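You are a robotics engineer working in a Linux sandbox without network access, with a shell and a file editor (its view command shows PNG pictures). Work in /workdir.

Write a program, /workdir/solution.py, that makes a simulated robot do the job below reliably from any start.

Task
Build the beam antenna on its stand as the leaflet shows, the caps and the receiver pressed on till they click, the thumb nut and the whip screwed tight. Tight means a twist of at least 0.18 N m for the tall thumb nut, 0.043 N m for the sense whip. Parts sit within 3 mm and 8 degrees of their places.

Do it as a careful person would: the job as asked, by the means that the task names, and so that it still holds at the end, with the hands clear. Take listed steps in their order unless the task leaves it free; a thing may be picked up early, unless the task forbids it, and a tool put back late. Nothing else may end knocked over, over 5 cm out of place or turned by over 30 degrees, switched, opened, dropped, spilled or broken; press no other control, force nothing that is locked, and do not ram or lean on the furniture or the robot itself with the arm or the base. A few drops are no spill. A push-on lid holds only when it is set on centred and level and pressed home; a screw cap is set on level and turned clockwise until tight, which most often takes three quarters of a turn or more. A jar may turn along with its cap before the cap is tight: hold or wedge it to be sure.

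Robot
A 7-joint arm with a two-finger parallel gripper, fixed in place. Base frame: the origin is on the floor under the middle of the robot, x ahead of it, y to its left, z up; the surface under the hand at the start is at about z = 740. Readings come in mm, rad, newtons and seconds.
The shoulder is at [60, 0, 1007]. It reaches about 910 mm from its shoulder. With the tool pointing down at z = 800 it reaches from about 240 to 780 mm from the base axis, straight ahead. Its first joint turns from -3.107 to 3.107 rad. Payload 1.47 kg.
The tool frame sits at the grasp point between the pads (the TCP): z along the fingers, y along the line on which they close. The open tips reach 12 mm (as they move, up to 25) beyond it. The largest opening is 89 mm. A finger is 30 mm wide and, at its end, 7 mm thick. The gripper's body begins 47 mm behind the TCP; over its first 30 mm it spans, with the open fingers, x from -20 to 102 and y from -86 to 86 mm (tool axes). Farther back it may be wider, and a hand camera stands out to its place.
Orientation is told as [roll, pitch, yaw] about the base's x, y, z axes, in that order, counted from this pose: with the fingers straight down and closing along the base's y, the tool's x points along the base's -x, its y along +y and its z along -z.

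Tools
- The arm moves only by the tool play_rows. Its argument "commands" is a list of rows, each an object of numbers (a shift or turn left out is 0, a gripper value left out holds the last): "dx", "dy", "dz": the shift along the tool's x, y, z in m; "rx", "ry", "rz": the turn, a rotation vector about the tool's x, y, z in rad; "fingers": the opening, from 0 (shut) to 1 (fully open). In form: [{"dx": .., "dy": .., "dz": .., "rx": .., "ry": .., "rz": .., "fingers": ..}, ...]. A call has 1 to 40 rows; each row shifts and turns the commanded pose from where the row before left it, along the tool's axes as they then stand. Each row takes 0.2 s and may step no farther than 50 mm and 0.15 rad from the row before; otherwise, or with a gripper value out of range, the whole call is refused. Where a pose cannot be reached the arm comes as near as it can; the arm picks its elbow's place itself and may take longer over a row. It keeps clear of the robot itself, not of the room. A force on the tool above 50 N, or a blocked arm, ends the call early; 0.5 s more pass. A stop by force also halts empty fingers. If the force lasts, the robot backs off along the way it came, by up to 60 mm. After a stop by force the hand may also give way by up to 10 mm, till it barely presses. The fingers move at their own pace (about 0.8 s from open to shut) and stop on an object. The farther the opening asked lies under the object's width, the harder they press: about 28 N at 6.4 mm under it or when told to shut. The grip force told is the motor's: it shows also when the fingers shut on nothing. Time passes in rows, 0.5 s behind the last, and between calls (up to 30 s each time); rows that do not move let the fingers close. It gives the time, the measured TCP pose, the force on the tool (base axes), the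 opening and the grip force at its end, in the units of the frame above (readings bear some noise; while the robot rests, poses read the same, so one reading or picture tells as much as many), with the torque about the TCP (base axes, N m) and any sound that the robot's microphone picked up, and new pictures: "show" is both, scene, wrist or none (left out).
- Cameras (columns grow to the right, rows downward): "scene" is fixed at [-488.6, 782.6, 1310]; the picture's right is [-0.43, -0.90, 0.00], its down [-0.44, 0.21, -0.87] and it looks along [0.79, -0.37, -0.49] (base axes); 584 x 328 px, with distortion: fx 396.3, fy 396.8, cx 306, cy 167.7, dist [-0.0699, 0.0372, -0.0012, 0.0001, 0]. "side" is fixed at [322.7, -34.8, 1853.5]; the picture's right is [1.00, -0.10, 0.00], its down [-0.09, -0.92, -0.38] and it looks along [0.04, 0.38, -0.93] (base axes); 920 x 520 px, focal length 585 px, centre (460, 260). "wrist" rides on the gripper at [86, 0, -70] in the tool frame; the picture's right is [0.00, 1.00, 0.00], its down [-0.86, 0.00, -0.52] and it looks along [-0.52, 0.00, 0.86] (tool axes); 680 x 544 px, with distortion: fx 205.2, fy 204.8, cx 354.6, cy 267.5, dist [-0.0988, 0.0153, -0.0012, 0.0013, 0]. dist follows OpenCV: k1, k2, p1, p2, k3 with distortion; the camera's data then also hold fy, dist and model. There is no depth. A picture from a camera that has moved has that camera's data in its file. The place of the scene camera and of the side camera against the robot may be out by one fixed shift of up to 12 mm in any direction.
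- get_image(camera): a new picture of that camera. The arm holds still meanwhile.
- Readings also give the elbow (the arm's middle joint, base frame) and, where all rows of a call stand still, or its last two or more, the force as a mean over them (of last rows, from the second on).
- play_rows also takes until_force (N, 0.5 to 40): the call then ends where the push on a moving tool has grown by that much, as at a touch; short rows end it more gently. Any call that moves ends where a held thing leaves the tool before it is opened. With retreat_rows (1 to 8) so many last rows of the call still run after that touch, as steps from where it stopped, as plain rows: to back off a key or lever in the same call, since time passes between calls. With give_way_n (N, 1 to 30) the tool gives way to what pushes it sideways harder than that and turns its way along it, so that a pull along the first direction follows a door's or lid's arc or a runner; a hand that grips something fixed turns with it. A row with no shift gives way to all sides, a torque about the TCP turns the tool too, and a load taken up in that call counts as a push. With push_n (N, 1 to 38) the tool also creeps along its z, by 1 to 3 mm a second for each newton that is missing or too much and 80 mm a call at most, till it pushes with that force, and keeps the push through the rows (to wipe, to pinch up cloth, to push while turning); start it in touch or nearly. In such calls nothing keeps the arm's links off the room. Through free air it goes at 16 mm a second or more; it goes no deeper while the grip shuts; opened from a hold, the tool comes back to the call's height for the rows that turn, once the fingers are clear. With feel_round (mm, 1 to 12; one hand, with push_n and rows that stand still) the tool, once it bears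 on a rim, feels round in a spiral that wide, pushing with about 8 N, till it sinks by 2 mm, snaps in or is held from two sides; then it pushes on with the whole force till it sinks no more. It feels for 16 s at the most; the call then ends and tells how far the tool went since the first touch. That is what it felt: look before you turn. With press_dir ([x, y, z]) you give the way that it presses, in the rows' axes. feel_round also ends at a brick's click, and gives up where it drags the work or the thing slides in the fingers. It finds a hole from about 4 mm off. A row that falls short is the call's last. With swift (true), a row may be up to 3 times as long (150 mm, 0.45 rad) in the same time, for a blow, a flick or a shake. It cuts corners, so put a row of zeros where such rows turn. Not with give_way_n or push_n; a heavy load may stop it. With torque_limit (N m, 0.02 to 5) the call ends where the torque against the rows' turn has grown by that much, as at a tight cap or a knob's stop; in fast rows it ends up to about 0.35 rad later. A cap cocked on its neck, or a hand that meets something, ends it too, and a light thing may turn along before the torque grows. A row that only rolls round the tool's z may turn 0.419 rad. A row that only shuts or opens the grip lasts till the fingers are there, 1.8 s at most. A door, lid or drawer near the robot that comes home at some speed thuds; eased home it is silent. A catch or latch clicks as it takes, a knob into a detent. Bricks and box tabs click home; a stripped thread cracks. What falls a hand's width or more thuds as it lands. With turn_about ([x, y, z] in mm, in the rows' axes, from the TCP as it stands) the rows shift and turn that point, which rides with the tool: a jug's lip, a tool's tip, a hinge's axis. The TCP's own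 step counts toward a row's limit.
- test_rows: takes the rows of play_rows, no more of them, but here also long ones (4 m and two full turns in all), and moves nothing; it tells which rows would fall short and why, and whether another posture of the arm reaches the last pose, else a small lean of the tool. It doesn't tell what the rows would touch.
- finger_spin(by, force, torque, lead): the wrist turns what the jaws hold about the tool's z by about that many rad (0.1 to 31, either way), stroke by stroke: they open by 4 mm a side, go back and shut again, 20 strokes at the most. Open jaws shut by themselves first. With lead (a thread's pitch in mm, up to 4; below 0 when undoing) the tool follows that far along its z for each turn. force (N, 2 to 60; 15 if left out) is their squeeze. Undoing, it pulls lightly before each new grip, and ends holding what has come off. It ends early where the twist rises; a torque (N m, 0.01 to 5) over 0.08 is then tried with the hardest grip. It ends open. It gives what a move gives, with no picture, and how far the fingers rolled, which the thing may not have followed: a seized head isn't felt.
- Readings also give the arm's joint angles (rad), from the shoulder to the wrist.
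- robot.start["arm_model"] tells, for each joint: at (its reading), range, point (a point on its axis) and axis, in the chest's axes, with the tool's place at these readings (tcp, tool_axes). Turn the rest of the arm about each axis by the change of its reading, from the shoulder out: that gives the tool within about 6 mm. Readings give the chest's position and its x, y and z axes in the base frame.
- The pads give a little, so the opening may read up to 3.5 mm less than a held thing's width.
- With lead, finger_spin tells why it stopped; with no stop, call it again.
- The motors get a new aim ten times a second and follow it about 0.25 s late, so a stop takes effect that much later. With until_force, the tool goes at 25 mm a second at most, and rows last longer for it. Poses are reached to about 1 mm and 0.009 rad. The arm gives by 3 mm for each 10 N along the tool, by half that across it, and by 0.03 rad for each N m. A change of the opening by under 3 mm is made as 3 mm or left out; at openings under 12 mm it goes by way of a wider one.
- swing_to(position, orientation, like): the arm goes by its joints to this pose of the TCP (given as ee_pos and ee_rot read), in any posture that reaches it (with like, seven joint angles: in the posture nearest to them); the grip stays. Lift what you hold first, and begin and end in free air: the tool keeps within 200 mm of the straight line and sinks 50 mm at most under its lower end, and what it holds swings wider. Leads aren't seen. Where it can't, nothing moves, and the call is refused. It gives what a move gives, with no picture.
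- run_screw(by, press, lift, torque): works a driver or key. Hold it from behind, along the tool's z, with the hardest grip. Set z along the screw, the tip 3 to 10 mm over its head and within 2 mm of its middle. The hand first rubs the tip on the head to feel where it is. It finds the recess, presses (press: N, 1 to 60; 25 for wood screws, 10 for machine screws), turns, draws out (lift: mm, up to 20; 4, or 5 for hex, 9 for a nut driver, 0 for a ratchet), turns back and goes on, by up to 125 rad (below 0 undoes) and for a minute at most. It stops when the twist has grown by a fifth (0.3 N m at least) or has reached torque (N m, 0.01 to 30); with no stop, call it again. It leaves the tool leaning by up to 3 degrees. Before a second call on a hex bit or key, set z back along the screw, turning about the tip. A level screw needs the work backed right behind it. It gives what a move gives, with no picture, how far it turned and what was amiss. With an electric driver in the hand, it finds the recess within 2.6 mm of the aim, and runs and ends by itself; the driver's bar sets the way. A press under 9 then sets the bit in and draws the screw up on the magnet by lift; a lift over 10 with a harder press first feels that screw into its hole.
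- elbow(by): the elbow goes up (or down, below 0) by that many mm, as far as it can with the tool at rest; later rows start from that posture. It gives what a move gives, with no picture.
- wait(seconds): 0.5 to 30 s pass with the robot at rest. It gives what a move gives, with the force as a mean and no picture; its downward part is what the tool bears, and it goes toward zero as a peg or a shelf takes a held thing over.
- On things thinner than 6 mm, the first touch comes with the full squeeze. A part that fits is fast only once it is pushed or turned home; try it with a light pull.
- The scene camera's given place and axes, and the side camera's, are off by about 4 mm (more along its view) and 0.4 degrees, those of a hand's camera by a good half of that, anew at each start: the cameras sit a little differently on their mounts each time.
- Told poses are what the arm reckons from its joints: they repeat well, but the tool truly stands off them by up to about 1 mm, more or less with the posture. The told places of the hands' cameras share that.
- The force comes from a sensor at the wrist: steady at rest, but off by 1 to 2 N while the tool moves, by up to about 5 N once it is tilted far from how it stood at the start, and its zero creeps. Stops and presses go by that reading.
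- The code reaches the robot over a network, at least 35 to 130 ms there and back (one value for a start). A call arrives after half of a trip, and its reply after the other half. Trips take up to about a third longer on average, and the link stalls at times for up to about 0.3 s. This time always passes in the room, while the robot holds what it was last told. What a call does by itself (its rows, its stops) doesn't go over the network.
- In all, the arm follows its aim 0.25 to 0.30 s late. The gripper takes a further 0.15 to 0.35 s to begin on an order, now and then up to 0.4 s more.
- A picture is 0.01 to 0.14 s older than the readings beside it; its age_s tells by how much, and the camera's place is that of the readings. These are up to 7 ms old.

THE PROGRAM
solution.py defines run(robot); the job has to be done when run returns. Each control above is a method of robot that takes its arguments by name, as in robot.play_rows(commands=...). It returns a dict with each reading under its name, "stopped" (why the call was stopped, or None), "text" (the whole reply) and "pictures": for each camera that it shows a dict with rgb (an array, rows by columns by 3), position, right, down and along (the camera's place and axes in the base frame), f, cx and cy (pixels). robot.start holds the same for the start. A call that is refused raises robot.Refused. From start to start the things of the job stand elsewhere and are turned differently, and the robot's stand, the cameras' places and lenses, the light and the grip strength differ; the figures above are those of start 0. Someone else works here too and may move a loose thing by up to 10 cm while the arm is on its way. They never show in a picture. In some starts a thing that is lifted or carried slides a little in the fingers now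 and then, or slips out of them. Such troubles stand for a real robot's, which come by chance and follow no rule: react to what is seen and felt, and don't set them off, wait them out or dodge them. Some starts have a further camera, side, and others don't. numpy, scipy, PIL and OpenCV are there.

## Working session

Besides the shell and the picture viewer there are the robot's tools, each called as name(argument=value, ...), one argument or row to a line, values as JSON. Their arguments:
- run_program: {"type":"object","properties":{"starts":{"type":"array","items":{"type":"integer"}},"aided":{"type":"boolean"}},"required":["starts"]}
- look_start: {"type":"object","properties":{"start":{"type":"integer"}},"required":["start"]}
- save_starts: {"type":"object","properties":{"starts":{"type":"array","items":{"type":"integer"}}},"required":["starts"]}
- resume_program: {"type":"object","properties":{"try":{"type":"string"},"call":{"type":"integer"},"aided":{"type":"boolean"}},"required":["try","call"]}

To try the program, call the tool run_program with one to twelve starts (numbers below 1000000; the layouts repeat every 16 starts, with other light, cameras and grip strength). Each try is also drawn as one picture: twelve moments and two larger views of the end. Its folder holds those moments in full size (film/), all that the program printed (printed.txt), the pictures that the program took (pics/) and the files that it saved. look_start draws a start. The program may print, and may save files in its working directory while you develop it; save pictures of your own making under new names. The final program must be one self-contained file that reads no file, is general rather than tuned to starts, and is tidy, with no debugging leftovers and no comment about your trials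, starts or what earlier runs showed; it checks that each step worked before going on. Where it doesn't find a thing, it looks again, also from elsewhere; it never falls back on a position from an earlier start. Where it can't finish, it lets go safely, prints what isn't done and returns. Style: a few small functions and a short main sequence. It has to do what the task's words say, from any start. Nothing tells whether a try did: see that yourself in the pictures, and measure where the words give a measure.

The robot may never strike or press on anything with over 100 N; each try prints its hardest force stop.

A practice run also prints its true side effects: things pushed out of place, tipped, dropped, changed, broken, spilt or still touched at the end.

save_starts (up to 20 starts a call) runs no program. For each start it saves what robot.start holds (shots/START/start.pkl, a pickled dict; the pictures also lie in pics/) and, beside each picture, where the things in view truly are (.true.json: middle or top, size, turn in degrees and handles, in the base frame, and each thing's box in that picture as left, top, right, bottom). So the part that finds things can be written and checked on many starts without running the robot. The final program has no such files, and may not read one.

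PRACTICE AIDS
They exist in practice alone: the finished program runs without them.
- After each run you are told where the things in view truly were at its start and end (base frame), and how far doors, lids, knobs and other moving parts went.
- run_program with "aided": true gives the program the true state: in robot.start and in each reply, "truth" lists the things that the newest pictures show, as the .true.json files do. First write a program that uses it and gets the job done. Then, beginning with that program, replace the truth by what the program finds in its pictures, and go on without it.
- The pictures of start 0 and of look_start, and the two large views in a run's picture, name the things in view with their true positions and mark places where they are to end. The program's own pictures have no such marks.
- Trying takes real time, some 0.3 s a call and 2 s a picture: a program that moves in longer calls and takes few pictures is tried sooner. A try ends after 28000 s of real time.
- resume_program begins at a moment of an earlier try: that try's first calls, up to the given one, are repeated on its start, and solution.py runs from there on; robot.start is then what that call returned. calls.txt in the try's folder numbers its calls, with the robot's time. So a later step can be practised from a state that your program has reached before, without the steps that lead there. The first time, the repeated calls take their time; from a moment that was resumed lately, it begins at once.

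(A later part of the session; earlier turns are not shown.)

```bash
cd /workdir; cat src/1_shapes* src/2_kit*
```

```text
"""Builds the beam antenna on its stand.

Things are found by fitting their shapes to pictures of the wrist camera. Each part is picked up, turned over on
the table if need be, lined up over its seat, lowered by touch and then pressed or screwed home.
Lengths are in mm, forces in N, and poses are 4 x 4 matrices in the base frame.
"""
from collections import Counter
from dataclasses import dataclass, replace
from functools import lru_cache
from itertools import combinations, product

import cv2
import numpy as np
from numpy.linalg import inv, norm
from scipy.spatial import ConvexHull
from scipy.spatial.transform import Rotation

TABLE = 740.0
X, Y, Z = np.eye(3)


class Setback(Exception):
    """A step did not work out, and may be tried again."""


class Refusal(Setback):
    """The robot would not make a move."""


# ---------------------------------------------------------------- poses and solids

def pose(position=(0, 0, 0), axes=np.eye(3)):
    T = np.eye(4)
    T[:3, :3], T[:3, 3] = axes, position
    return T


def shift(x=0.0, y=0.0, z=0.0):
    return pose((x, y, z))


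def turn(axis, degrees):
    return pose(axes=Rotation.from_rotvec(np.radians(degrees) * axis).as_matrix())


def tool_pose(reply):
    return pose(reply['ee_pos'], Rotation.from_euler('xyz', reply['ee_rot']).as_matrix() * [-1, 1, -1])


def apply(T, points):
    return np.asarray(points, float) @ T[:3, :3].T + T[:3, 3]


def twist(A, B):
    """The rotation vector that turns pose A into pose B, in A's axes."""
    return Rotation.from_matrix(A[:3, :3].T @ B[:3, :3]).as_rotvec()


def apart(A, B):
    return norm(A[:3, 3] - B[:3, 3])


def bearing(v):
    return np.degrees(np.arctan2(v[1], v[0]))


def box(x, y, z):
    """Corners of a box; each side is a range or a half length."""
    return np.array(list(product(*[s if np.ndim(s) else (-s, s) for s in (x, y, z)])), float)


def lathe(*profile, sides=20):
    """Corners of a round body about z with the given (radius, height) outline."""
    a = np.arange(sides) * 2 * np.pi / sides
    return np.vstack([np.c_[r * np.cos(a), r * np.sin(a), np.full(sides, z)] for r, z in profile])


def cloud(bodies, spacing):
    """A lattice of points that fills the bounding box of each body."""
    return np.vstack([list(product(*[np.linspace(a, b, int((b - a) / spacing) + 2) for a, b in zip(c.min(0), c.max(0))]))
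                      for c in bodies])


class Solid:
    """A convex body. Its colour is given as a multiple of the table's."""

    def __init__(self, corners, colour):
        hull = ConvexHull(corners)
        self.corners, self.colour = corners, np.ones(3) * colour
        self.planes = np.unique(hull.equations.round(5), axis=0)
        self.centre = (corners.min(0) + corners.max(0)) / 2
        self.radius = norm(corners - self.centre, axis=1).max()
        normals = hull.equations[:, :3]
        edges = [(np.delete(hull.simplices[f], k), (f, g)) for f, beside in enumerate(hull.neighbors)
                 for k, g in enumerate(beside) if f < g and normals[f] @ normals[g] < 0.9999]
        self.edges, self.faces = corners[[e for e, _ in edges]], normals[[f for _, f in edges]]

    def moved(self, T):
        return Solid(apply(T, self.corners), self.colour)


def cast(things, origins, rays):
    """The distance along each ray to the first of the things or to the table, and the colour seen there."""
    origins = np.broadcast_to(origins, rays.shape)
    depth, colour = (origins[:, 2] - TABLE + 3) / np.maximum(-rays[:, 2], 1e-3), np.ones(rays.shape)

    def passing(o, d, centre, radius):
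        v = centre - o
        return np.nonzero(np.einsum('ij,ij->i', v, v) - np.einsum('ij,ij->i', v, d) ** 2 < radius ** 2)[0]

    for thing in things:
        near = passing(origins, rays, thing.T[:3, 3], thing.radius)
        o, d = apply(inv(thing.T), origins[near]), rays[near] @ thing.T[:3, :3]
        for solid in thing.solids if len(near) else ():
            i = passing(o, d, solid.centre, solid.radius)
            if len(i):
                slope = d[i] @ solid.planes[:, :3].T + 1e-9
                t = -(o[i] @ solid.planes[:, :3].T + solid.planes[:, 3]) / slope
                entry = np.where(slope < 0, t, 0)
                face, entry = entry.argmax(1), entry.max(1)
                hit = (entry < np.where(slope > 0, t, np.inf).min(1)) & (entry < depth[near[i]])
                light = 0.42 + 0.58 * np.clip(solid.planes[face[hit], :3] @ thing.T[2, :3], -0.3, 1)
                depth[near[i[hit]]], colour[near[i[hit]]] = entry[hit], np.outer(light, solid.colour)
    return depth, colour


def grid(centre, half, step, height):
    """A level square grid of points."""
    a = np.arange(-(half // step), half // step + 1) * step
    return np.dstack([*np.meshgrid(centre[0] + a, centre[1] + a), np.full((len(a), len(a)), height)])


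def from_above(things, cells):
    """The height and colour of the things over each cell of a grid."""
    origins = (cells * [1, 1, 0]).reshape(-1, 3) + (TABLE + 500) * Z
    depth, colour = cast(things, origins, np.broadcast_to(-Z, origins.shape))
    return np.float32(np.maximum(TABLE + 500 - depth, TABLE).reshape(cells.shape[:2])), colour.reshape(cells.shape)


# ---------------------------------------------------------------- the kit

@dataclass(eq=False)
class Kind:
    name: str
    solids: list
    rests: tuple = (np.eye(4),)     # the ways it is laid on the table, upright first
    falls: tuple = ()               # further ways in which it may lie after a fall
    holds: tuple = ()               # (point, closing axis, width) for the fingers
    corner_holds: tuple = ()        # weaker holds, good enough for moving it on the table
    round: bool = False             # the same all round its z
    turns: int = 2                  # how many headings look alike from afar
    twin: np.ndarray = None         # a pose in which it has the same outline, but other marks
    slides: tuple = (0,)            # how far along its length it may lie off its look from afar
    lean: float = 0                 # how far from plumb the hand may be when it mounts it, in degrees
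    entry: float = 0                # how high over its seat it first meets what it goes on
    bears: float = 0                # how high over its seat it comes to bear once it has found its way in
    astray: float = 5               # from what height on it cannot have found its way in


class Thing:
    def __init__(self, kind, T):
        self.kind, self.T, self.solids, self.radius = kind, T, [], 0
        self.add(kind.solids)

    def add(self, solids):
        self.solids = self.solids + solids
        self.corners = np.vstack([solid.corners for solid in self.solids])
        self.radius = norm(self.corners, axis=1).max()

    def middle(self):
        return apply(self.T, (self.corners.min(0) + self.corners.max(0)) / 2)

    def body(self, T):
        """Points that would fill the thing at a pose."""
        return apply(T, cloud([solid.corners for solid in self.solids], 8))

    def touches(self, points, margin):
        local = apply(inv(self.T), points)
        local = local[((local > self.corners.min(0) - margin) & (local < self.corners.max(0) + margin)).all(1)]
        return any(((local @ s.planes[:, :3].T + s.planes[:, 3]).max(1) < margin).any() for s in self.solids)

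    def overlaps(self, other):
        return self.touches(apply(other.T, [solid.centre for solid in other.solids]), 0)


DARK, STEEL, UNKNOWN = 0.36, 1.6, np.nan
POSTS = (-150, -97, -44, 44, 110, 176)
SOCKET, STUD = -204, -9


def lying(height, degrees, axis=X):
    return shift(z=height) @ turn(axis, degrees)


def all_round(height, width):
    return [((0, 0, height), turn(Z, a)[:3, 0], width) for a in range(0, 180, 15)]


def bore(radius, colour):
    return Solid(lathe((radius, -0.1), (radius, 1), sides=12), colour)


def element(name, length, colour):
    def rod(a, b):
        return apply(lying(7, 90), lathe((3.3, a), (3.3, b), sides=12))

    end = length / 2
    solids = [Solid(box(11, 13, (0, 14)), colour), Solid(box(5.2, 3.7, (-0.1, 14.1)), 0.2 * np.array(colour)),
              Solid(rod(8 - end, end - 8), colour)] + [Solid(rod(s * (end - 8), s * end), STEEL) for s in (1, -1)]
    by_the_rod = [((0, y, 7), turn(Y, a)[:3, 0], 6.4) for y in (45, -45) for a in np.arange(0, 180, 22.5)]
    return Kind(f'{name} element', solids, falls=(lying(11, 90, Y),), holds=[((0, 0, 8), X, 22)],
                corner_holds=[((x, 0, 11), Y, 26) for x in (8, -8)] + by_the_rod,
                turns=1, entry=22)


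def stand_solids():
    wall = np.array([(x, y, z) for x in (-28, 28) for y, z in ((8.4, 50), (13.5, 50), (13.5, 61), (11, 61), (8.4, 58.5))])
    return [Solid(lathe((70, 0), (70, 13), (68, 15), sides=48), 0.48), Solid(lathe((15.8, 15), (15.8, 22)), 0.9),
            Solid(lathe((11, 22), (11, 44)), 0.9), Solid(box(28, 13.5, (44, 50)), 0.28),
            Solid(wall, 0.5), Solid(wall * [1, -1, 1], 0.5), Solid(lathe((3.1, 61), (3.1, 73.5), (2, 75)), STEEL)]


def boom_solids():
    post = [Solid(box(4.9, 3.4, (16, 29.5)), DARK), Solid(lathe((2.4, 29.5), (2.4, 37), (1.4, 38), sides=12), DARK)]
    return [Solid(box((-228.5, 196.5), 8, (0, 16)), 1.6), Solid(box((-232, -228.5), 8, (0, 16)), DARK),
            Solid(box((196.5, 200), 8, (0, 16)), DARK), Solid(lathe((3.3, 15), (3.3, 16.1)), DARK),
            Solid(box(18, 8, (16, 26)) + SOCKET * X, 0.45), Solid(box(13.5, 2, (25, 26.1)) + SOCKET * X, 0.16),
            *[solid.moved(shift(x)) for x in POSTS for solid in post]]


def receiver_solids():
    case = np.vstack([lathe((4, 0), (4, 28), sides=12) + corner for corner in box(18, 12, (0,))])
    blades = [Solid(box(x, 1.7, (-6, 0)), DARK) for x in ((-13, -6.6), (-3.1, 12.7))]
    stud = [Solid(lathe((5, 28), (5, 30.5), sides=6), (1.5, 1.3, 0.6)), Solid(lathe((3, 30.5), (3, 34.5), (2, 36)), STEEL)]
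    marks = [Solid(box((6.2, 15.8), 7.2, (27, 28.8)), (1.6, 0.9, 0.5)), Solid(box(16, (-16.2, -15), (10, 22)), (0.5, 0.64, 0.6))]
    return [Solid(case, (0.51, 1.06, 1.04)), *blades, *marks, *[solid.moved(shift(STUD)) for solid in stud]]


STAND = Kind('stand', stand_solids(), turns=4)
HOLDER = Kind('holder', [Solid(box(62, 32, (0, 4)), 0.6), Solid(box((3, 47), 19, (4, 16)), 0.6),
                         Solid(box((11, 39), 2, (15, 16.1)), 0.16), Solid(lathe((3, 4), (3, 12)) - 40 * X, STEEL)])
LEAFLET = Kind('leaflet', [Solid(apply(lying(4, -30), box(210, (0, 2), (0, 297))), 2.1)],
               (np.eye(4), turn(Z, 180)), turns=1)
ROBOT = Kind('robot', [Solid(lathe((90, 0), (90, 220)), UNKNOWN)])
BOOM = Kind('boom', boom_solids(), falls=(lying(8, 90), lying(8, -90)), holds=[((-50, 0, 8), Y, 16)],
            corner_holds=[((-44, 2.5, 28.5), X, 9.8), ((-44, -2.5, 28.5), X, 9.8), ((-20, 0, 8), Z, 16)],
            slides=range(-48, 49, 16), entry=25)
NUT = Kind('thumb nut', [Solid(lathe((7.1, 0), (7.1, 24.2)), DARK), Solid(lathe((12.7, 24.2), (12.7, 35)), DARK), bore(3.3, 0.1)],
           rests=(np.eye(4), lying(7.3, 78)), falls=(lying(35, 180),), holds=all_round(30, 25),
           corner_holds=[*all_round(7, 14.2), ((0, 0, 17.5), Z, 35)], round=True, entry=9, bears=6, astray=7.8)
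ELEMENTS = [element('blue', 176, (0.55, 0.78, 1.3)), element('red', 164, (1.42, 0.64, 0.6)),
            element('orange', 154, (1.58, 0.89, 0.45)), element('yellow', 148, (1.63, 1.38, 0.56)),
            element('green', 142, (0.55, 1.04, 0.66)), element('purple', 136, (1.01, 0.66, 1.19))]
CAP = Kind('cap', [Solid(lathe((8, 0), (8, 15)), 1.65), bore(2.9, 0.45)], rests=(np.eye(4), lying(8, 90)), holds=all_round(9, 16),
           corner_holds=[*all_round(3, 16), *all_round(12, 16), ((0, 0, 7.5), Z, 15)], round=True, twin=lying(15, 180), turns=4,
           entry=8, bears=1.3)
RECEIVER = Kind('receiver', receiver_solids(),
                rests=(lying(16, 90), lying(16, -90), lying(22, 90, Y), lying(22, -90, Y)),
                falls=(lying(6.2, 23), lying(6.2, -23)), holds=[((0, 0, 14), X, 44), ((0, 0, 14), Y, 32)],
                corner_holds=[(corner, Z, 29) for corner in box(17, 11, (14,))], twin=turn(Z, 180), turns=4, lean=45, entry=6, bears=1.8, astray=4.6)
WHIP = Kind('whip', [Solid(lathe((7.3, 0), (7.2, 24), (5.2, 30)), DARK), Solid(lathe((5.2, 30), (4.9, 55), (3, 58)), DARK)],
            rests=(np.eye(4), lying(8.5, 93)), holds=all_round(42, 10.3), corner_holds=all_round(12, 14.5),
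            round=True, entry=6, bears=3, astray=4.8)

STEPS = [(BOOM, shift(z=50)), (NUT, shift(z=66)),
         *[(kind, shift(x, z=66)) for kind, x in zip(ELEMENTS, POSTS)], *[(CAP, shift(x, z=80)) for x in POSTS],
         (RECEIVER, shift(SOCKET, z=76)), (WHIP, shift(SOCKET + STUD, z=106))]
ELBOW_ROOM = Kind('room for the hand beside the socket', [Solid(box((-300, -165), (-330, 0), (0, 60)), UNKNOWN)])


def fingertip(opening):
    """How far the fingertips reach beyond the tool frame."""
    return np.sqrt(55 ** 2 - (opening / 2 - 9) ** 2) - 30


def hand_boxes(opening):
    """The pad, plate and rib of both fingers, then the rest of the hand, in the tool frame."""
    tip, y = fingertip(opening), opening / 2
    side = [box(13.7, (y, y + 2), (tip - 38, tip - 0.2)), box(15.3, (y + 2, y + 7.8), (tip - 38, tip)),
            box(10, (y + 2, y + 12.6), (tip - 38, tip - 11.7)), box(19, (y, y + 22), (tip - 50, tip - 36))]
    return [*[b * [1, s, 1] for b in side for s in (1, -1)], box(19, y + 34, (-47, tip - 50)),
            box(20, 59 + 0.3 * opening, (-95, -47)), box((-20, 102), 45, (-100, -47)), box(40, 40, (-250, -80))]
```

```bash
cd /workdir; cat src/3_vision*
```

```text
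# ---------------------------------------------------------------- seeing

SEEN = 0.25                                 # the least match that counts as seeing a thing
VIVID = 2.5 * np.eye(3) - 0.5               # brings out hues, which shadows leave alone
LOOSE = (20, 20, 0.3, 0.003, 0.003, 1)      # how unsure the place and turn of a thing on the table are


class Camera:
    """What all pictures share: how far the camera sits off its told place, and the table's colour."""

    def __init__(self):
        self.offset, self.table = np.zeros(6), None

    def balance(self, views):
        """Takes the commonest colour in the middle of the arm's reach for the table's."""
        cells = grid((0, 0), 650, 10, TABLE).reshape(-1, 3)
        cells = cells[(abs(norm(cells[:, :2], axis=1) - 530) < 120) & (abs(bearing(cells.T) - 20) < 40)]
        pixels = [(view, view.project(cells)) for view in views]
        self.table = np.median(np.vstack([view.colours(uv[uv[:, 0] > 0, None])[:, 0] for view, uv in pixels
                                          if uv.max() > 0]), axis=0)
        for view in views:
            view.balance()


class View:
    """A picture of the wrist camera."""

    def __init__(self, camera, reply):
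        picture = reply['pictures']['wrist']
        self.camera, self.lens = camera, np.array(picture['dist'])
        axes = Rotation.from_matrix(np.c_[picture['right'], picture['down'], picture['along']]).as_matrix()
        self.told = pose(picture['position'], axes)
        self.focal, self.middle = np.array([picture['f'], picture['fy']]), np.array([picture['cx'], picture['cy']])
        self.opening = reply['opening']
        colours = [0.25 if self.opening > 60 else UNKNOWN] * 2 + [0.25] * 4 + [UNKNOWN] * 3     # the pads mirror near things
        solids = [Solid(b - 1.8 * Z, colour) for b, colour in zip(hand_boxes(self.opening), colours)]
        self.hand = Thing(Kind('hand', solids), tool_pose(reply))
        self.image = picture['rgb'].astype(np.float32)
        if camera.table is not None:
            self.balance()

    def balance(self):
        """Turns the colours into multiples of the table's, whatever the exposure."""
        self.image /= self.camera.table
        small = cv2.resize(self.image, None, fx=1 / 8, fy=1 / 8, interpolation=cv2.INTER_AREA)
        gain = small.mean(2)
        plain = (np.ptp(small, axis=2) < 0.04 * gain) & (abs(gain - 1) < 0.3)
        self.image /= np.median(gain[plain]) if plain.mean() > 0.05 else 1

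    @property
    def T(self):
        return self.told @ pose(self.camera.offset[:3], Rotation.from_rotvec(self.camera.offset[3:]).as_matrix())

    def project(self, points):
        """Pixel places of points; those out of sight come out at -1."""
        c = apply(inv(self.T), points)
        x, y = (c[:, :2] / np.maximum(c[:, 2:], 1e-3)).T
        r, (k1, k2, p1, p2, k3) = x * x + y * y, self.lens
        g = 1 + r * (k1 + r * (k2 + r * k3))
        uv = np.c_[x * g + 2 * p1 * x * y + p2 * (r + 2 * x * x), y * g + p1 * (r + 2 * y * y) + 2 * p2 * x * y]
        uv = uv * self.focal + self.middle
        seen = (r < 3.6) & (uv > 6).all(1) & (uv < np.array(self.image.shape[1::-1]) * [1, 0.78] - 6).all(1)
        return np.where(seen[:, None], uv, -1)

    def colours(self, uv):
        uv = uv.astype(np.float32)
        return cv2.remap(self.image, uv[..., 0], uv[..., 1], cv2.INTER_CUBIC)

    def trace(self, points, things):
        """The colour expected in the direction of each point, and how far behind the point it lies."""
        eye = self.T[:3, 3]
        distance = norm(points - eye, axis=1)
        rays = (points - eye) / distance[:, None]
        depth, colour = cast([*things, self.hand], eye, rays)
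        hits = apply(inv(self.hand.T), eye + depth[:, None] * rays)
        colour[(abs(hits) < (16, self.opening / 2 + 0.5, 30)).all(1)] *= min(self.opening / 48, 1)    # the fingers' shade
        return colour, depth - distance


def edge_points(thing, view):
    """Points every few pixels along the edges of a thing that face the view: places, directions and weights."""
    eye = apply(inv(thing.T), view.T[:3, 3])
    edges, faces = np.vstack([s.edges for s in thing.solids]), np.vstack([s.faces for s in thing.solids])
    facing = np.einsum('ijk,ik->ij', faces, eye - edges[:, 0]) > 0
    sharp = (faces[:, 0] * faces[:, 1]).sum(1) < 0.8
    edges = edges[(facing[:, 0] != facing[:, 1]) | (facing[:, 0] & sharp)]
    along, sight = edges[:, 1] - edges[:, 0], edges.mean(1) - eye
    length = norm(np.cross(along, sight), axis=1) / (sight ** 2).sum(1) * view.focal[0] / 2.5
    counts = np.clip(length.round(), 1, 80).astype(int)
    share, i = np.concatenate([(np.arange(n) + 0.5) / n for n in counts]), np.repeat(np.arange(len(edges)), counts)
    return apply(thing.T, edges[i, 0] + share[:, None] * along[i]), along[i] @ thing.T[:3, :3].T, (length / counts)[i]


class Outline:
    """The edge points of a thing that a view should show, with the colours on their two sides."""

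    def __init__(self, thing, view, others, focus=None):
        points, along, weight = edge_points(thing, view)
        sight = points - view.T[:3, 3]
        across = np.cross(sight, along)
        across *= (norm(sight, axis=1) / view.focal[0] / (norm(across, axis=1) + 1e-9))[:, None]
        keep = (view.project(points + 2 * across)[:, 0] > 0) & (view.project(points - 2 * across)[:, 0] > 0)
        keep &= (weight > 0.05) & (focus is None or norm(points - focus, axis=1) < 90)
        points, along, across, weight = points[keep], along[keep], across[keep], weight[keep]
        colours, behind = view.trace(np.vstack([points, points - across, points + across]), [thing, *others])
        shade = 1 - 0.35 * np.exp(-abs(behind) / 50) * (colours == 1).all(1)
        sides = (colours * shade[:, None]).reshape(3, -1, 3)[1:] @ VIVID
        keep = (behind[:len(points)] > -0.5) & (norm(sides[1] - sides[0], axis=1) > 0.15)
        self.view, self.points, self.sides, self.weight = view, points[keep], sides[:, keep], weight[keep]
        self.outward = np.round(np.clip(np.diff(behind.reshape(3, -1)[1:, keep], axis=0)[0] / 6, -1, 1))
        self.uv = view.project(self.points)
        slopes = np.dstack([view.project(self.points + 0.01 * axis) - self.uv for axis in (X, Y, Z)]) / 0.01
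        normal = np.einsum('ijk,ik->ij', slopes, along[keep])[:, ::-1] * [1, -1]
        self.normal = normal / (norm(normal, axis=1) * np.sign(np.einsum('ij,ijk,ik->i', normal, slopes, across[keep])))[:, None]
        self.slope = np.einsum('ij,ijk->ik', self.normal, slopes)

    def profiles(self, steps):
        return self.view.colours(self.uv[:, None] + np.asarray(steps)[:, None] * self.normal[:, None]) @ VIVID

    def misses(self, reach):
        """How many pixels off each point the real edge lies, and how much that finding is worth."""
        steps = np.arange(-reach - 1.5, reach + 1.6, 0.5)
        change = self.sides[1] - self.sides[0]
        level = np.einsum('ijk,ik->ij', self.profiles(steps), change / norm(change, axis=1)[:, None])
        rise, steps = level[:, 4:] - level[:, :-4], steps[2:-2]
        k = (rise * (1 - 0.4 * (steps / (reach + 0.5)) ** 2))[:, 1:-1].argmax(1) + 1
        a, b, c = (rise[np.arange(len(k)), k + j] for j in (-1, 0, 1))
        miss = steps[k] + 0.25 * np.clip((a - c) / np.minimum(a - 2 * b + c, -1e-6), -2, 2)
        return miss, self.weight * np.clip(b / 0.3, 0, 1) * (b > 0.12 * norm(change, axis=1)) / (1 + (4 * miss / reach) ** 2)

    def agreement(self):
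        """How well the colours beside each point match those expected, from about 0 to 1."""
        real = self.profiles((-1.3, 1.3)).swapaxes(0, 1)
        a, b = real[1] - real[0], self.sides[1] - self.sides[0]
        alike = np.exp(-((real.mean(0) - self.sides.mean(0)) ** 2).sum(1) / 0.5)
        return alike * 2 * (a * b).sum(1) / (a * a + b * b).sum(1)


def outlines(thing, views, others, focus=None):
    others = [other for other in others if other is not thing]
    found = [Outline(thing, view, others, focus) for view in views]
    return [outline for outline in found if len(outline.points) > 4]


def best_views(thing, views, others):
    """The few views that show the most of a thing."""
    shown = sorted(outlines(thing, views, others), key=lambda outline: -outline.weight.sum())
    return [outline.view for outline in shown[:3] if outline.weight.sum() > 0.5 * shown[0].weight.sum()]


def equations(outline, centre, reach):
    """Normal equations for a small motion of the thing about centre, and for one of the camera on its mount.

    They allow for the thing being a little larger or smaller than its model, and for blur swelling its outline.
    """
    miss, weight = outline.misses(reach)
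    eye, g = outline.view.T, outline.slope
    spread = outline.points - outline.points.mean(0)
    J = np.c_[g, np.cross(outline.points - centre, g),
              -g @ eye[:3, :3], -np.cross(outline.points - eye[:3, 3], g) @ eye[:3, :3],
              miss, 0.3 * (spread * g).sum(1) / spread.std(), 0.5 * outline.outward]
    H = J.T @ (J * weight[:, None]) / 0.5
    H = H[:13, :13] - H[:13, 13:] @ inv(H[13:, 13:] + np.eye(2)) @ H[13:, :13]
    return H[:12, :12], H[:12, 12]


def nudge(thing, step, centre):
    spin = step[3:] - thing.kind.round * (step[3:] @ thing.T[:3, 2]) * thing.T[:3, 2]
    thing.T = pose(centre + step[:3], Rotation.from_rotvec(spin).as_matrix()) @ pose(-centre) @ thing.T


def match(thing, views, others, focus=None):
    """How well the views show the thing where it is thought to be, from about 0 to 1."""
    shown = outlines(thing, views, others, focus)
    return sum(o.agreement() @ o.weight for o in shown) / (sum(o.weight.sum() for o in shown) + 2)


def fit(thing, views, others, doubt=LOOSE, axes=np.eye(3), reaches=(6, 3, 2, 2), focus=None):
    """Moves the thing till its edges lie on those in the views; doubt is told along the given axes."""
    frame = np.kron(np.eye(2), axes)
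    prior, moved = frame @ np.diag(np.array(doubt) ** -2.0) @ frame.T, np.zeros(6)
    for reach in reaches:
        centre = thing.middle() if focus is None else focus
        H, g = prior, -prior @ moved
        for outline in outlines(thing, views, others, focus):
            a, b = equations(outline, centre, reach)
            H, g = H + a[:6, :6], g + b[:6]
        step = np.linalg.solve(H, g)
        nudge(thing, step, centre)
        moved += step
    return match(thing, views, others, focus)


def search(thing, views, others):
    """Fits a thing on the table from several starts around its pose, as its shadow may catch a single fit."""
    best = fit(thing, views, others, reaches=(10, 6, 3, 2))
    for angle, spin in zip(range(0, 1620, 135), (0, 0.25, -0.25) * 4):
        if best < 0.65:
            trial = Thing(thing.kind, thing.T)
            nudge(trial, np.r_[5 * turn(Z, angle)[:3, 0], spin * min(25 / thing.radius, 1) * Z], thing.middle())
            rating = fit(trial, views, others, reaches=(10, 6, 3, 2))
            if rating > best:
                best, thing.T = rating, trial.T
    return best


def support(thing, views, others):
    """Like match, but summed up: each edge that the views bear out adds to it, and each other one takes from it."""
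    return sum((o.agreement() - SEEN) @ o.weight for o in outlines(thing, views, others))


def settle(part, views, others, margin=0):
    """Turns a part that has the same outline both ways round, if its marks in the views speak for that."""
    if part.kind.twin is not None:
        twin, others = Thing(part.kind, part.T @ part.kind.twin), [other for other in others if other is not part]
        if support(twin, views, others) > support(part, views, others) + margin:
            part.T = twin.T


def grain(views, T):
    """How clearly the views show lines along the x axis of a pose, close around its origin."""
    cells = apply(T, grid((0, 0), 22, 0.5, 0))
    patches = [view.colours(view.project(cells.reshape(-1, 3)).reshape(*cells.shape[:2], 2)) for view in views]
    return (np.diff(np.median(np.mean(patches, axis=3), axis=2)) ** 2).sum()


def calibrate(views, things=(), reaches=(3, 2, 2, 2)):
    """Finds how the camera sits on its mount: from the fingers, and from things that several views show."""
    camera, n = views[0].camera, 6 * len(things)
    prior = np.r_[np.tile(LOOSE, len(things)), 4, 4, 4, 0.004, 0.004, 0.004] ** -2.0
    moved = np.r_[np.zeros(n), camera.offset]
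    for reach in reaches:
        H, g = np.diag(prior), -prior * moved
        for view in views:
            a, b = equations(Outline(view.hand, view, []), view.hand.T[:3, 3], reach)
            H[n:, n:] += a[6:, 6:] / len(views)
            g[n:] += b[6:] / len(views)
        for k, thing in enumerate(things):
            i = np.r_[6 * k:6 * k + 6, n:n + 6]
            for outline in outlines(thing, [view for view in views if apart(view.T, thing.T) < 500], things):
                a, b = equations(outline, thing.T[:3, 3], reach)
                H[np.ix_(i, i)] += a
                g[i] += b
        step = np.linalg.solve(H, g)
        moved += step
        camera.offset = moved[n:].copy()
        for k, thing in enumerate(things):
            nudge(thing, step[6 * k:6 * k + 6], thing.T[:3, 3].copy())


def likeness(picture, colour):
    """How like a colour each pixel is, from 0 to 1."""
    grey, hue = picture.mean(-1), colour - colour.mean()
    tint = picture - grey[..., None]
    if norm(hue) < 0.1:
        return np.clip(1.5 * (grey - 1) / (colour.mean() - 1) - 0.4, 0, 1) * np.exp(-(norm(tint, axis=-1) / 0.2) ** 2)
    share = tint @ hue / norm(hue)
    return np.clip(1.5 * share / norm(hue), 0, 1) * np.exp(40 * (share / (norm(tint, axis=-1) + 1e-6) - 1))


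def tinted(views, colour, place, known):
    """The points in the space around a place that show a colour in most views, where no known thing accounts for it."""
    points = np.vstack([grid(place, 330, 3, TABLE + z).reshape(-1, 3) for z in range(3, 130, 3)])
    hits, misses = np.zeros((2, len(points)), int)
    for view in views:
        u, v = view.project(points).round().astype(int).T
        like = (likeness(view.image, colour)[v, u] > 0.3) & (u > 0)
        expected = view.trace(points[like], known)[0]
        hits[like] += (likeness(expected, colour) < 0.02) & (expected.min(1) < 1.2)
        misses += ~like & (u > 0)
        keep = misses <= len(views) / 3
        points, hits, misses = points[keep], hits[keep], misses[keep]
    return points[hits > 2 * misses + 2]


def fullest_line(points, length):
    """The middle and direction of the straight stretch of about a given length that holds the most of the points."""
    lines = [(norm(np.cross(points - a, b - a), axis=1) < 10 * norm(b - a)) & (norm(points - (a + b) / 2, axis=1) < 0.8 * length)
             for a, b in combinations(points[::len(points) // 30 + 1], 2)]
    points = points[max(lines, key=np.sum)]
    along, middle = cv2.fitLine(np.float32(points), cv2.DIST_L2, 0, 0, 0).reshape(2, 3)
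    return middle + along * np.percentile((points - middle) @ along, (1, 99)).mean(), along


def propped(kind, views, place, known):
    """A long part fitted in space around a place, however it lies on or leans against other things."""
    size, centre = np.ptp(Thing(kind, None).corners, axis=0), kind.solids[0].centre
    points = tinted(views, kind.solids[0].colour, place, known) if size.max() > 100 else []
    if len(points) < 50:
        return []
    (middle, line), axis = fullest_line(points, size.max()), np.eye(3)[size.argmax()]
    frames = [Rotation.align_vectors([way, Z], [axis, Z], [1e3, 1])[0].as_matrix() for way in (line, -line)[:kind.turns]]
    parts = [Thing(kind, pose(middle + slide * line, axes) @ turn(axis, roll) @ pose(-centre)) for axes in frames
             for roll in range(-30, 180 * kind.turns - 30, 30) for slide in np.linspace(-1, 1, 7) * size.max() / 8]
    parts = [part for part in parts if apply(part.T, part.corners)[:, 2].min() > TABLE - 12]
    views = best_views(Thing(kind, pose(middle, frames[0])), views, known)
    for part in parts:
        fit(part, views, known, (10, 10, 10, 0.3, 0.3, 0.3), reaches=(10, 6, 3, 2))
    return sorted(parts, key=lambda part: -support(part, views, known))[:1]


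def template(thing, radius):
    """A thing's main colour from above, and a kernel that rewards it where it should be and faults it just around."""
    height, colours = from_above([thing], grid((0, 0), radius + 15, 3, TABLE))
    low, shown = height < TABLE + 65, sorted(colours[height > TABLE], key=sum)
    main = shown[int(0.55 * len(shown))]
    body = np.uint8(low & (likeness(colours, main) > 0.5))
    gap = cv2.distanceTransform(1 - body, cv2.DIST_L2, 3)
    rim = low & (gap > np.where(height > TABLE, 0, 1.5)) & (gap < 4.5)
    return main, np.float32(body / body.sum() - rim / rim.sum())


class Map:
    """The views put together into one picture of the table from above, with the known things left out."""

    def __init__(self, views, centre, half, known):
        self.views, self.known, self.cells = views, list(known), grid(centre, half, 3, TABLE + 11)
        points, size, total, weights = self.cells.reshape(-1, 3), self.cells.shape[:2], 1e-3, 1e-3
        for view in views:
            uv, expected = view.project(points), np.ones(points.shape)
            seen = uv[:, 0] > 0
            expected[seen], behind = view.trace(points[seen], known)
            seen[seen] = behind > 0
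            colours, expected = view.colours(uv.reshape(*size, 2)), expected.reshape(*size, 3)
            colours[(expected != 1).any(2) & (norm(colours - expected, axis=2) < 0.25)] = 1
            inside = np.clip(cv2.distanceTransform(np.uint8(seen.reshape(size)), cv2.DIST_L2, 3) / 8, 0, 1) ** 4
            weight = (inside * (400 / norm(self.cells - view.T[:3, 3], axis=2)) ** 5)[..., None]
            total, weights = total + weight * colours, weights + weight
        self.picture = total / weights
        bare = (np.ptp(self.picture, axis=2) < 0.06) & (abs(self.picture.mean(2) - 1) < 0.2) & (weights[..., 0] > 0.01)
        self.on_table = cv2.blur(np.float32(bare), (61, 61)) > 0.2
        self.well_inside = self.cells[cv2.erode(np.uint8(bare), np.ones((31, 31))) > 0]

    def guesses(self, kind, rest, count):
        """The likeliest places for a kind in one way of lying, each with its poses that look alike from above."""
        corners = apply(rest, Thing(kind, rest).corners)
        low = corners[corners[:, 2] < 65, :2]
        centred, radius = shift(*-(low.min(0) + low.max(0)) / 2, TABLE) @ rest, norm(np.ptp(low, axis=0)) / 2
        angles = np.linspace(0, 180, int(radius / 2.5) + 1, endpoint=False)
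        colours, kernels = zip(*[template(Thing(kind, turn(Z, a) @ centred), radius) for a in angles])
        like = likeness(self.picture, colours[0]).astype(np.float32)
        scores = [cv2.filter2D(like, -1, kernel) for kernel in kernels]
        angle, score = angles[np.argmax(scores, axis=0)], np.max(scores, axis=0) * self.on_table
        for _ in range(count):
            v, u = np.unravel_index(score.argmax(), score.shape)
            if score[v, u] > 0.15:
                support = from_above(self.known, self.cells[None, None, v, u])[0].item() - TABLE
                place = shift(*self.cells[v, u, :2], support if support < 17 else 0)
                yield score[v, u], [place @ turn(Z, angle[v, u] + 360 * k / kind.turns) @ shift(slide) @ centred
                                    for k in range(kind.turns) for slide in kind.slides]
            cv2.circle(score, (int(u), int(v)), int(np.clip(radius / 4, 6, 15)), 0, -1)

    def candidates(self, kind, ways, count):
        """Things of a kind fitted at the likeliest places, each with a rating. From afar a cap is taken to stand."""
        for way, rest in enumerate(ways):
            for score, poses in self.guesses(kind, rest, count):
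                things = [Thing(kind, T) for T in poses]
                views = best_views(things[0], self.views, self.known)
                matches = [fit(thing, views, self.known, reaches=(10, 6, 3, 2)) for thing in things]
                yield max(matches) * min(score / 0.5, 1) * (0.65 if kind is CAP and way else 1), things[np.argmax(matches)]

    def find(self, kinds):
        """One thing for each entry of the list, as far as the views bear them out."""
        rated = [entry for kind in dict.fromkeys(kinds) for entry in self.candidates(kind, kind.rests, kinds.count(kind) + 2)]
        wanted, found = list(kinds), []
        for rating, thing in sorted(rated, key=lambda entry: -entry[0]):
            if rating > SEEN and thing.kind in wanted and not any(other.overlaps(thing) for other in self.known + found):
                settle(thing, best_views(thing, self.views, self.known), self.known)
                wanted.remove(thing.kind)
                found.append(thing)
        return found
```

```bash
cd /workdir; cat src/4_arm* src/5_plan*
```

```text
# ---------------------------------------------------------------- moving

CARRY = TABLE + 135                         # how high the hand and its load travel
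DOWN = turn(X, 180)                         # fingers down, camera ahead


@lru_cache
def hand_points(opening):
    boxes = hand_boxes(opening)
    return np.vstack([cloud(boxes[:6], 5), cloud(boxes[6:], 12)])


def lifted(T, points):
    """The pose raised so that the points it carries clear the carrying height."""
    return shift(z=max(0, CARRY - apply(T, points)[:, 2].min())) @ T


class Relief:
    """How high the things stand over each 2 mm cell of the table."""

    def __init__(self, things):
        self.cells = grid((350, 100), 800, 2, TABLE)
        self.heights = {0: np.float32(self.cells[..., 2])}
        for thing in things:
            corners = apply(thing.T, thing.corners)
            v, u = self.index(corners)
            window = np.s_[v.min():v.max() + 1, u.min():u.max() + 1]
            self.heights[0][window] = np.maximum(self.heights[0][window], from_above([thing], self.cells[window])[0])

    def index(self, points):
        u, v = np.clip(((points - self.cells[0, 0])[:, :2] / 2).round().astype(int), 0, len(self.cells) - 1).T
        return v, u

    def clearance(self, points, margin):
        """How high the lowest of the points is over all that lies within the margin around it."""
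        if margin not in self.heights:
            self.heights[margin] = cv2.dilate(self.heights[0], np.ones((margin + 1, margin + 1), np.uint8))
        return (points[:, 2] - self.heights[margin][self.index(points)]).min()

    def top(self, points, margin):
        """How high over the table anything stands within the margin around the points."""
        return -self.clearance(points * [1, 1, 0] + TABLE * Z, margin)


class Linkage:
    """The arm's joints: where they put the tool, and how they reach a pose."""
    UPPER, FORE, CRANK, TOOL = 297.67, 351.16, 76, 246.8      # link lengths
    UPPER_BEND, ELBOW_BEND = 0.1773, 0.3998                   # angles built into the links
    LEG = (1.1,) * 6 + (2.3,)                                 # how far each joint may turn in one swing

    def __init__(self, start):
        model, chest = start['arm_model'], pose(start['chest position'], np.transpose(start['chest axes']))
        self.at, (self.low, self.high) = np.array(model['at']), np.transpose(model['range'])
        self.pivots, self.axes = apply(chest, model['point']), model['axis'] @ chest[:3, :3].T
        self.tool = chest @ pose(model['tcp'], np.transpose(model['tool_axes']))

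    def place(self, q):
        """The tool's pose and points along the forearm and wrist, for the given joint angles."""
        T, pivots = np.eye(4), []
        for pivot, axis, angle in zip(self.pivots, self.axes, np.degrees(q - self.at)):
            pivots.append(apply(T, pivot))
            T = T @ pose(pivot) @ turn(axis, angle) @ pose(-pivot)
        return T @ self.tool, np.vstack([np.linspace(pivots[3], pivots[4], 6), pivots[6]])

    def solve(self, T, q7):
        """Joint angles, elbow up, for each roll of the tool; they hold where the returned misfit is zero."""
        R, crank = T[:3, :3], np.outer(np.cos(q7), T[:3, 0]) - np.outer(np.sin(q7), T[:3, 1])
        wrist, hinge = T[:3, 3] - self.TOOL * R[:, 2] - self.CRANK * crank - self.pivots[0], np.cross(crank, R[:, 2])
        cosine = ((wrist ** 2).sum(1) - self.UPPER ** 2 - self.FORE ** 2) / (2 * self.UPPER * self.FORE)
        q1, bend = np.arctan2(wrist[:, 1], wrist[:, 0]), np.arccos(np.clip(cosine, -1, 1))
        q2 = (np.arctan2(norm(wrist[:, :2], axis=1), wrist[:, 2]) - self.UPPER_BEND
              - np.arctan2(self.FORE * np.sin(bend), self.UPPER + self.FORE * np.cos(bend)))
        q4 = bend + self.ELBOW_BEND
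        fore = np.c_[np.sin(q2 + q4) * np.cos(q1), np.sin(q2 + q4) * np.sin(q1), np.cos(q2 + q4)]
        side = np.c_[-np.sin(q1), np.cos(q1), 0 * q1]
        q5 = np.arctan2((np.cross(side, hinge) * fore).sum(1), (side * hinge).sum(1))
        q6 = np.arctan2((np.cross(fore, R[:, 2]) * hinge).sum(1), fore @ R[:, 2])
        return np.c_[q1, q2, 0 * q1, q4, q5, q6, q7], (hinge * fore).sum(1)

    def postures(self, T, spare):
        """The joint angles that reach a pose; with spare, only those that keep well off the limits."""
        rolls, room = np.linspace(-3, 3, 61), 0.04 + 0.08 * spare
        misfit = self.solve(T, rolls)[1]
        i = np.nonzero(misfit[:-1] * misfit[1:] <= 0)[0]
        q = self.solve(T, rolls[i] + 0.1 * misfit[i] / (misfit[i] - misfit[i + 1] + 1e-12))[0]
        return q[((q > self.low + room) & (q < self.high - room)).all(1) & (q[:, 3] > self.ELBOW_BEND + 2 * room)]

    def clearance(self, q, relief, points):
        """How far the arm and the points that ride on its tool stay over the things."""
        T, forearm = self.place(q)
        return min(relief.clearance(apply(T, points), 20), relief.clearance(forearm, 50) - 55)

    def posture(self, T, relief, points, spare=True):
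        """The strain and angles of the easiest posture from which the tool can come straight down to a pose."""
        options = [(0.06 * top[6] ** 2 + 0.1 * top[4] ** 2 + max(-top[5], 0) + 0.15 / (q[3] - self.ELBOW_BEND) ** 2, top)
                   for q in self.postures(T, spare) if relief.clearance(self.place(q)[1], 50) > 72 + 16 * spare
                   for top in self.postures(lifted(T, points), spare)
                   if abs(top - q).max() < 1.1 - 0.3 * spare and self.clearance(top, relief, points) > 10 + 10 * spare]
        return min(options, key=lambda option: option[0], default=(np.inf, None))

    def route(self, start, end, relief, points):
        """Postures to pass through, with the shoulder raised on the way as far as it takes to clear all things."""
        for lifts in sorted(product((0, 0.25, 0.5), repeat=2), key=sum):
            stops, passed = [start, start - lifts[0] * np.eye(7)[1], end - lifts[1] * np.eye(7)[1], end], []
            for a, b in zip(stops, stops[1:]):
                passed += list(np.linspace(a, b, int(np.ceil((abs(b - a) / self.LEG).max() - 1e-3)) + 1)[1:])
            if all(self.clearance(q, relief, points) > 5 for a, b in zip(stops, stops[1:]) for q in np.linspace(a, b, 16)[1:]):
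                return passed[:-1] + [end]
        raise Setback('there is no clear way for the arm')


class Arm:
    """The robot, with the pose it was last sent to (aim) and the pose it reads (T)."""

    def __init__(self, robot):
        self.robot, self.linkage, self.camera = robot, Linkage(robot.start), Camera()
        self.reply, self.T = robot.start, tool_pose(robot.start)
        self.aim = self.T

    def call(self, control, **arguments):
        try:
            self.reply = getattr(self.robot, control)(**arguments)
        except self.robot.Refused as refusal:
            raise Refusal(str(refusal))
        self.T = tool_pose(self.reply)
        stop = self.reply['stopped']
        if stop and 'asked' not in stop:
            self.aim = self.T
            raise Setback(stop)

    def told(self, words):
        return words in self.reply['text']

    def follow(self, poses, **options):
        steps = [np.r_[(inv(A) @ B)[:3, 3] / 1000, twist(A, B)] for A, B in zip([self.aim, *poses], poses)]
        rows = [dict(zip(('dx', 'dy', 'dz', 'rx', 'ry', 'rz'), step.tolist())) for step in steps]
        self.call('play_rows', commands=rows, **options)

    def move(self, T, step=30, touch=None):
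        """Goes straight to a pose, or till it feels the force of touch; tells whether it felt that."""
        way, spin = T[:3, 3] - self.aim[:3, 3], twist(self.aim, T)
        n = int(np.clip(np.ceil(max(norm(way) / step, norm(spin) / 0.1)), 1, 40))
        poses = [pose(way * i / n) @ self.aim @ pose(axes=Rotation.from_rotvec(spin * i / n).as_matrix()) for i in range(1, n + 1)]
        self.follow(poses, **({'until_force': touch} if touch else {}))
        felt = bool(self.reply['stopped'])
        self.aim = pose(way * ((self.T - T)[:3, 3] @ way) / (way @ way)) @ T if felt else T
        return felt

    def feel(self, T, step, touch):
        """Goes to a pose by touch, trying on once if it is stopped well short; tells how far short it stays."""
        if self.move(T, step, touch) and apart(self.aim, T) > 5:
            self.move(T, 2, touch)
        return apart(self.aim, T)

    def swing(self, T, posture):
        """Goes to a pose by the joints; where the robot finds no way by itself, it is led along by rows."""
        angles = Rotation.from_matrix(T[:3, :3] * [-1, 1, -1]).as_euler('xyz')
        try:
            self.call('swing_to', position=T[:3, 3].tolist(), orientation=angles.tolist(), like=posture.tolist())
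        except Refusal:
            self.follow([self.linkage.place(q)[0] for q in np.linspace(self.reply['joint angles'], posture, 40)[1:]] + [T])
        self.aim = T

    def rise(self, points):
        if apart(lifted(self.aim, points), self.aim) > 1:
            self.move(lifted(self.aim, points))

    def travel(self, T, relief, points):
        """Goes up to the carrying height, and along at that height till it is over a pose."""
        self.rise(points)
        end = self.linkage.posture(T, relief, points, spare=False)[1]
        if end is None:
            raise Setback('a place is out of reach')
        for q in self.linkage.route(np.array(self.reply['joint angles']), end, relief, points):
            self.swing(lifted(T, points) if q is end else self.linkage.place(q)[0], q)

    def open(self, width):
        self.call('play_rows', commands=[{'fingers': min(width / 89, 1)}])

    def holds(self, width):
        return -3.5 < self.reply['opening'] - width < 2.5 and self.reply['finger_force'] > 8

    def look(self):
        self.call('play_rows', commands=[{}], show='wrist')
        return View(self.camera, self.reply)

# ---------------------------------------------------------------- planning

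SLACK = 14                                  # how much wider than a part the fingers open to take it
PADS = np.array(list(product((0, 4, -4, 8, -8, 11.5, -11.5), (0,), (8, 6.5, 5, 3))))    # the fingertips from a hold


@dataclass
class Plan:
    grip: np.ndarray        # the tool's pose in the part's frame
    width: float
    target: np.ndarray      # where the part is to go
    gap: float = 0          # how high over the target the fingers have to let go of it


def opening_hand(width):
    """Points that fill the hand as it opens from a hold, or shuts on it."""
    return np.vstack([hand_points(width + 3), hand_points(width + SLACK)])


def pad_places(start, end, width, mounting, squat):
    """Shifts of the pads over a hold that keep the hand off the table at both ends: cost, shift and gap, best first."""
    shifts = PADS - fingertip(width) * Z
    room, spare = ((opening_hand(width) @ T[2, :3]).min() + T[2, 3] - TABLE + shifts @ T[2, :3] for T in (start, end))
    cost, gap = (PADS[:, 0] / 10) ** 2 + ((8 - PADS[:, 2]) / 6) ** 2, np.maximum(1 - spare, 0)
    fitting = (room > 1) & (cost < 0.65 if mounting else gap <= 14 * squat)
    cost += 0.4 * np.maximum(2.9 - room, 0) + 2 * (gap > 0) + gap / 6
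    return [(cost[i], shifts[i], gap[i]) for i in np.argsort(cost, kind='stable') if fitting[i]]


def grips(arm, part, targets, mounting):
    """Ways to hold a part that suit the targets, handiest first: awkwardness, grip, width, pad places and targets."""
    kind, found, squat = part.kind, [], apply(targets[0], part.corners)[:, 2].max() < TABLE + 27
    holds = [(0, *hold) for hold in kind.holds] + [(1.5, *hold) for hold in kind.corner_holds if not mounting]
    for (weakness, point, axis, width), sign in product(holds, (1, -1)):
        across = sign * part.T[:3, :3] @ axis
        if abs(across[2]) < (0.25 if weakness else 0.12):
            ahead = np.cross(Z, across) / norm(across[:2])
            level = inv(part.T) @ pose(apply(part.T, point), np.c_[ahead, across, np.cross(ahead, across)])
            ends = np.array(targets) @ turn(Z, -bearing(axis) * kind.round)
            for pitch in np.arange(-75, 76, 7.5):
                grip = level @ turn(Y, pitch)
                tilt = np.degrees(np.arccos(np.clip(-ends[0, 2] @ grip[:, 2], -1, 1)))
                if tilt < 4 + (kind.lean if mounting else max(62, abs(pitch))):
                    cost = weakness + (pitch / 45) ** 2 + (tilt / 45) ** 2 + 0.2 * norm(twist(arm.T, part.T @ grip))
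                    places = pad_places(part.T @ grip, ends[0] @ grip, width, mounting, squat)
                    found += [(cost, grip, width, places, ends)] if places else []
    return sorted(found, key=lambda way: way[0] + way[3][0][0])


def best_pads(part, grip, width, places, target, relief):
    """The best of the pad places at which the hand touches nothing at either end: its cost and plan."""
    best, points = (np.inf, None), opening_hand(width)
    for cost, slide, gap in places:
        if cost < best[0]:
            plan = Plan(grip @ pose(slide), width, target, gap)
            hand, there = apply(part.T @ plan.grip, points), shift(z=gap) @ target @ plan.grip
            if (relief.clearance(hand, 2) > 1 and relief.clearance(apply(there, hand_points(width + 8)), 0) > 0.5
                    and not part.touches(hand, 0.8)):
                best = min(best, (cost + 0.6 * (relief.clearance(hand, 6) < 1), plan), key=lambda entry: entry[0])
    return best


def in_reach(arm, part, plan, relief):
    load = np.vstack([hand_points(plan.width + SLACK), part.body(inv(plan.grip))])
    return all(arm.linkage.posture(T @ plan.grip, relief, load, spare=0.4)[1] is not None for T in (part.T, plan.target))


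def plan_move(arm, part, targets, relief, mounting=False):
    """The best way to take a part and bring it to one of the targets, which differ only in their heading."""
    known, least, best = {}, np.inf, None

    def strain(T, width):
        key = tuple(np.round(T[:3] * [20, 20, 20, 0.1]).flat)
        if key not in known:
            known[key] = arm.linkage.posture(T @ shift(z=5 - fingertip(width)), relief, hand_points(width + SLACK))[0]
        return known[key]

    for cost, grip, width, places, ends in grips(arm, part, targets, mounting):
        if cost + places[0][0] + 0.1 < least and (cost := cost + strain(part.T @ grip, width)) + places[0][0] < least:
            strains = [strain(end @ grip, width) for end in ends]
            for i in np.argsort(strains)[:3]:
                if cost + strains[i] + places[0][0] < least:
                    extra, plan = best_pads(part, grip, width, places, ends[i], relief)
                    if cost + strains[i] + extra < least and in_reach(arm, part, plan, relief):
                        least, best = cost + strains[i] + extra, plan
    return best


def headings(place, rest=np.eye(4), step=30):
    return [place @ turn(Z, a) @ rest for a in range(0, 360, step)]


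def seatings(kind, seat):
    """The poses in which a part may sit on its seat."""
    return headings(seat, step=30 if kind.round else 180 if kind in ELEMENTS else 360)


def free_spots(part, table, taken):
    """Roomy places among the given points of the table, best first: near the part, handy, and far from the edges."""
    cells, (v, u) = taken.cells[..., :2], taken.index(table)
    inside = cv2.fillConvexPoly(np.zeros(cells.shape[:2], np.uint8), cv2.convexHull(np.int32(np.c_[u, v])), 1)
    room, rim = (2 * cv2.distanceTransform(np.uint8(mask), cv2.DIST_L2, 3) for mask in (taken.heights[0] == TABLE, inside))
    worth = np.minimum(room, 75) + np.minimum(rim, 160) / 4 - norm(cells - part.T[:2, 3], axis=2) / 25
    worth = (200 + worth - ((norm(cells, axis=2) - 520) / 45) ** 2) * (rim > 8) * (room > 32)
    for _ in range(16):
        v, u = np.unravel_index(worth.argmax(), worth.shape)
        if worth[v, u] > 0:
            yield pose(taken.cells[v, u])
        cv2.circle(worth, (int(u), int(v)), 25, 0, -1)


def plan_staging(arm, part, relief, table, taken, rest, suits):
    """Poses on one free spot, resting in the given way, that suit what comes next and that the part can be put in."""
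    for spot in free_spots(part, table, taken):
        poses = [T for T in headings(spot, rest) if taken.top(part.body(T), 20) == 0]
        if poses and plan_move(arm, part, poses, relief):
            if part.kind.round and rest[2, 2] == 1:
                poses = poses if suits(poses[0]) else []
            else:
                poses = [T for T in poses if suits(T)]
            if poses and plan_move(arm, part, poses, relief):
                return poses
    return None


def covered(part, T, relief):
    """Whether something would hang over a part or close beside it."""
    return relief.clearance(part.body(T), 12) < -48


def trapped(part, relief):
    """Whether something is in the way of lifting a part; its very ends may lean against a thing."""
    return relief.clearance(0.93 * part.body(part.T) + 0.07 * part.middle(), 0) < -25


def taken_anyhow(part):
    """A part with holds from all sides at its two ends, into which the fingers will turn it as they shut."""
    body, size, holds = part.body(np.eye(4)), np.ptp(part.corners, axis=0), list(part.kind.corner_holds)
    for sign, angle in product((1, -1), range(0, 180, 15)):
        end = apply(inv(part.T), part.middle()) + sign * (size.max() / 2 - 8) * np.eye(3)[size.argmax()]
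        axis, near = turn(Z, angle)[:3, 0] @ part.T[:3, :3], body[norm(body - end, axis=1) < 24] - end
        holds.append((end, axis, round(2 * abs(near @ axis).max())))
    return Thing(replace(part.kind, corner_holds=holds), part.T)


def plan_drawing_out(arm, part, others, margin):
    """A hold that the hand can slide into from the side, and the place in the open to which it slides back."""
    relief, bare = Relief(others), Relief([])
    if relief.top(part.body(part.T), 30) == 0:
        return None
    for _, grip, width, places, _ in grips(arm, taken_anyhow(part), [part.T], False):
        plan = best_pads(part, grip, width, places, part.T, bare)[1]
        for sign in (1, -1) if plan else ():
            hand = apply(part.T @ plan.grip, hand_points(width + SLACK))
            load = np.vstack([hand, part.body(shift(z=3) @ part.T)])
            for way in np.outer(sign * np.arange(0, 240, 10), np.cross(Z, (part.T @ grip)[:3, 1])):
                if part.touches(hand + way, 0.8) or any(other.touches(load + way, 2) for other in others):
                    break
                plan.target = pose(way) @ part.T
                if way.any() and relief.clearance(load + way, margin) > 0 and in_reach(arm, part, plan, relief):
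                    return plan
    return None


def plan_squeeze(arm, antenna, others):
    """A nearly level pose with one finger over the receiver and one under the boom, and the pose to come in from."""
    around, relief, hand = Relief(others), Relief([antenna, *others]), hand_points(72)
    for yaw, dip in product((10, 18, 25), (12, 16, 20)):
        T = antenna.T @ shift(SOCKET + 13, 0, 77) @ turn(Z, -yaw) @ turn(X, -90 - dip) @ turn(Z, 180) @ shift(z=-fingertip(56))
        before = T @ shift(z=-50)
        if (min(around.clearance(apply(T, hand), 6), relief.clearance(apply(before, hand), 6)) > 3
                and np.isfinite(arm.linkage.posture(before, relief, hand)[0])):
            return T, before
    raise Setback('there is no room to press the receiver on')
```

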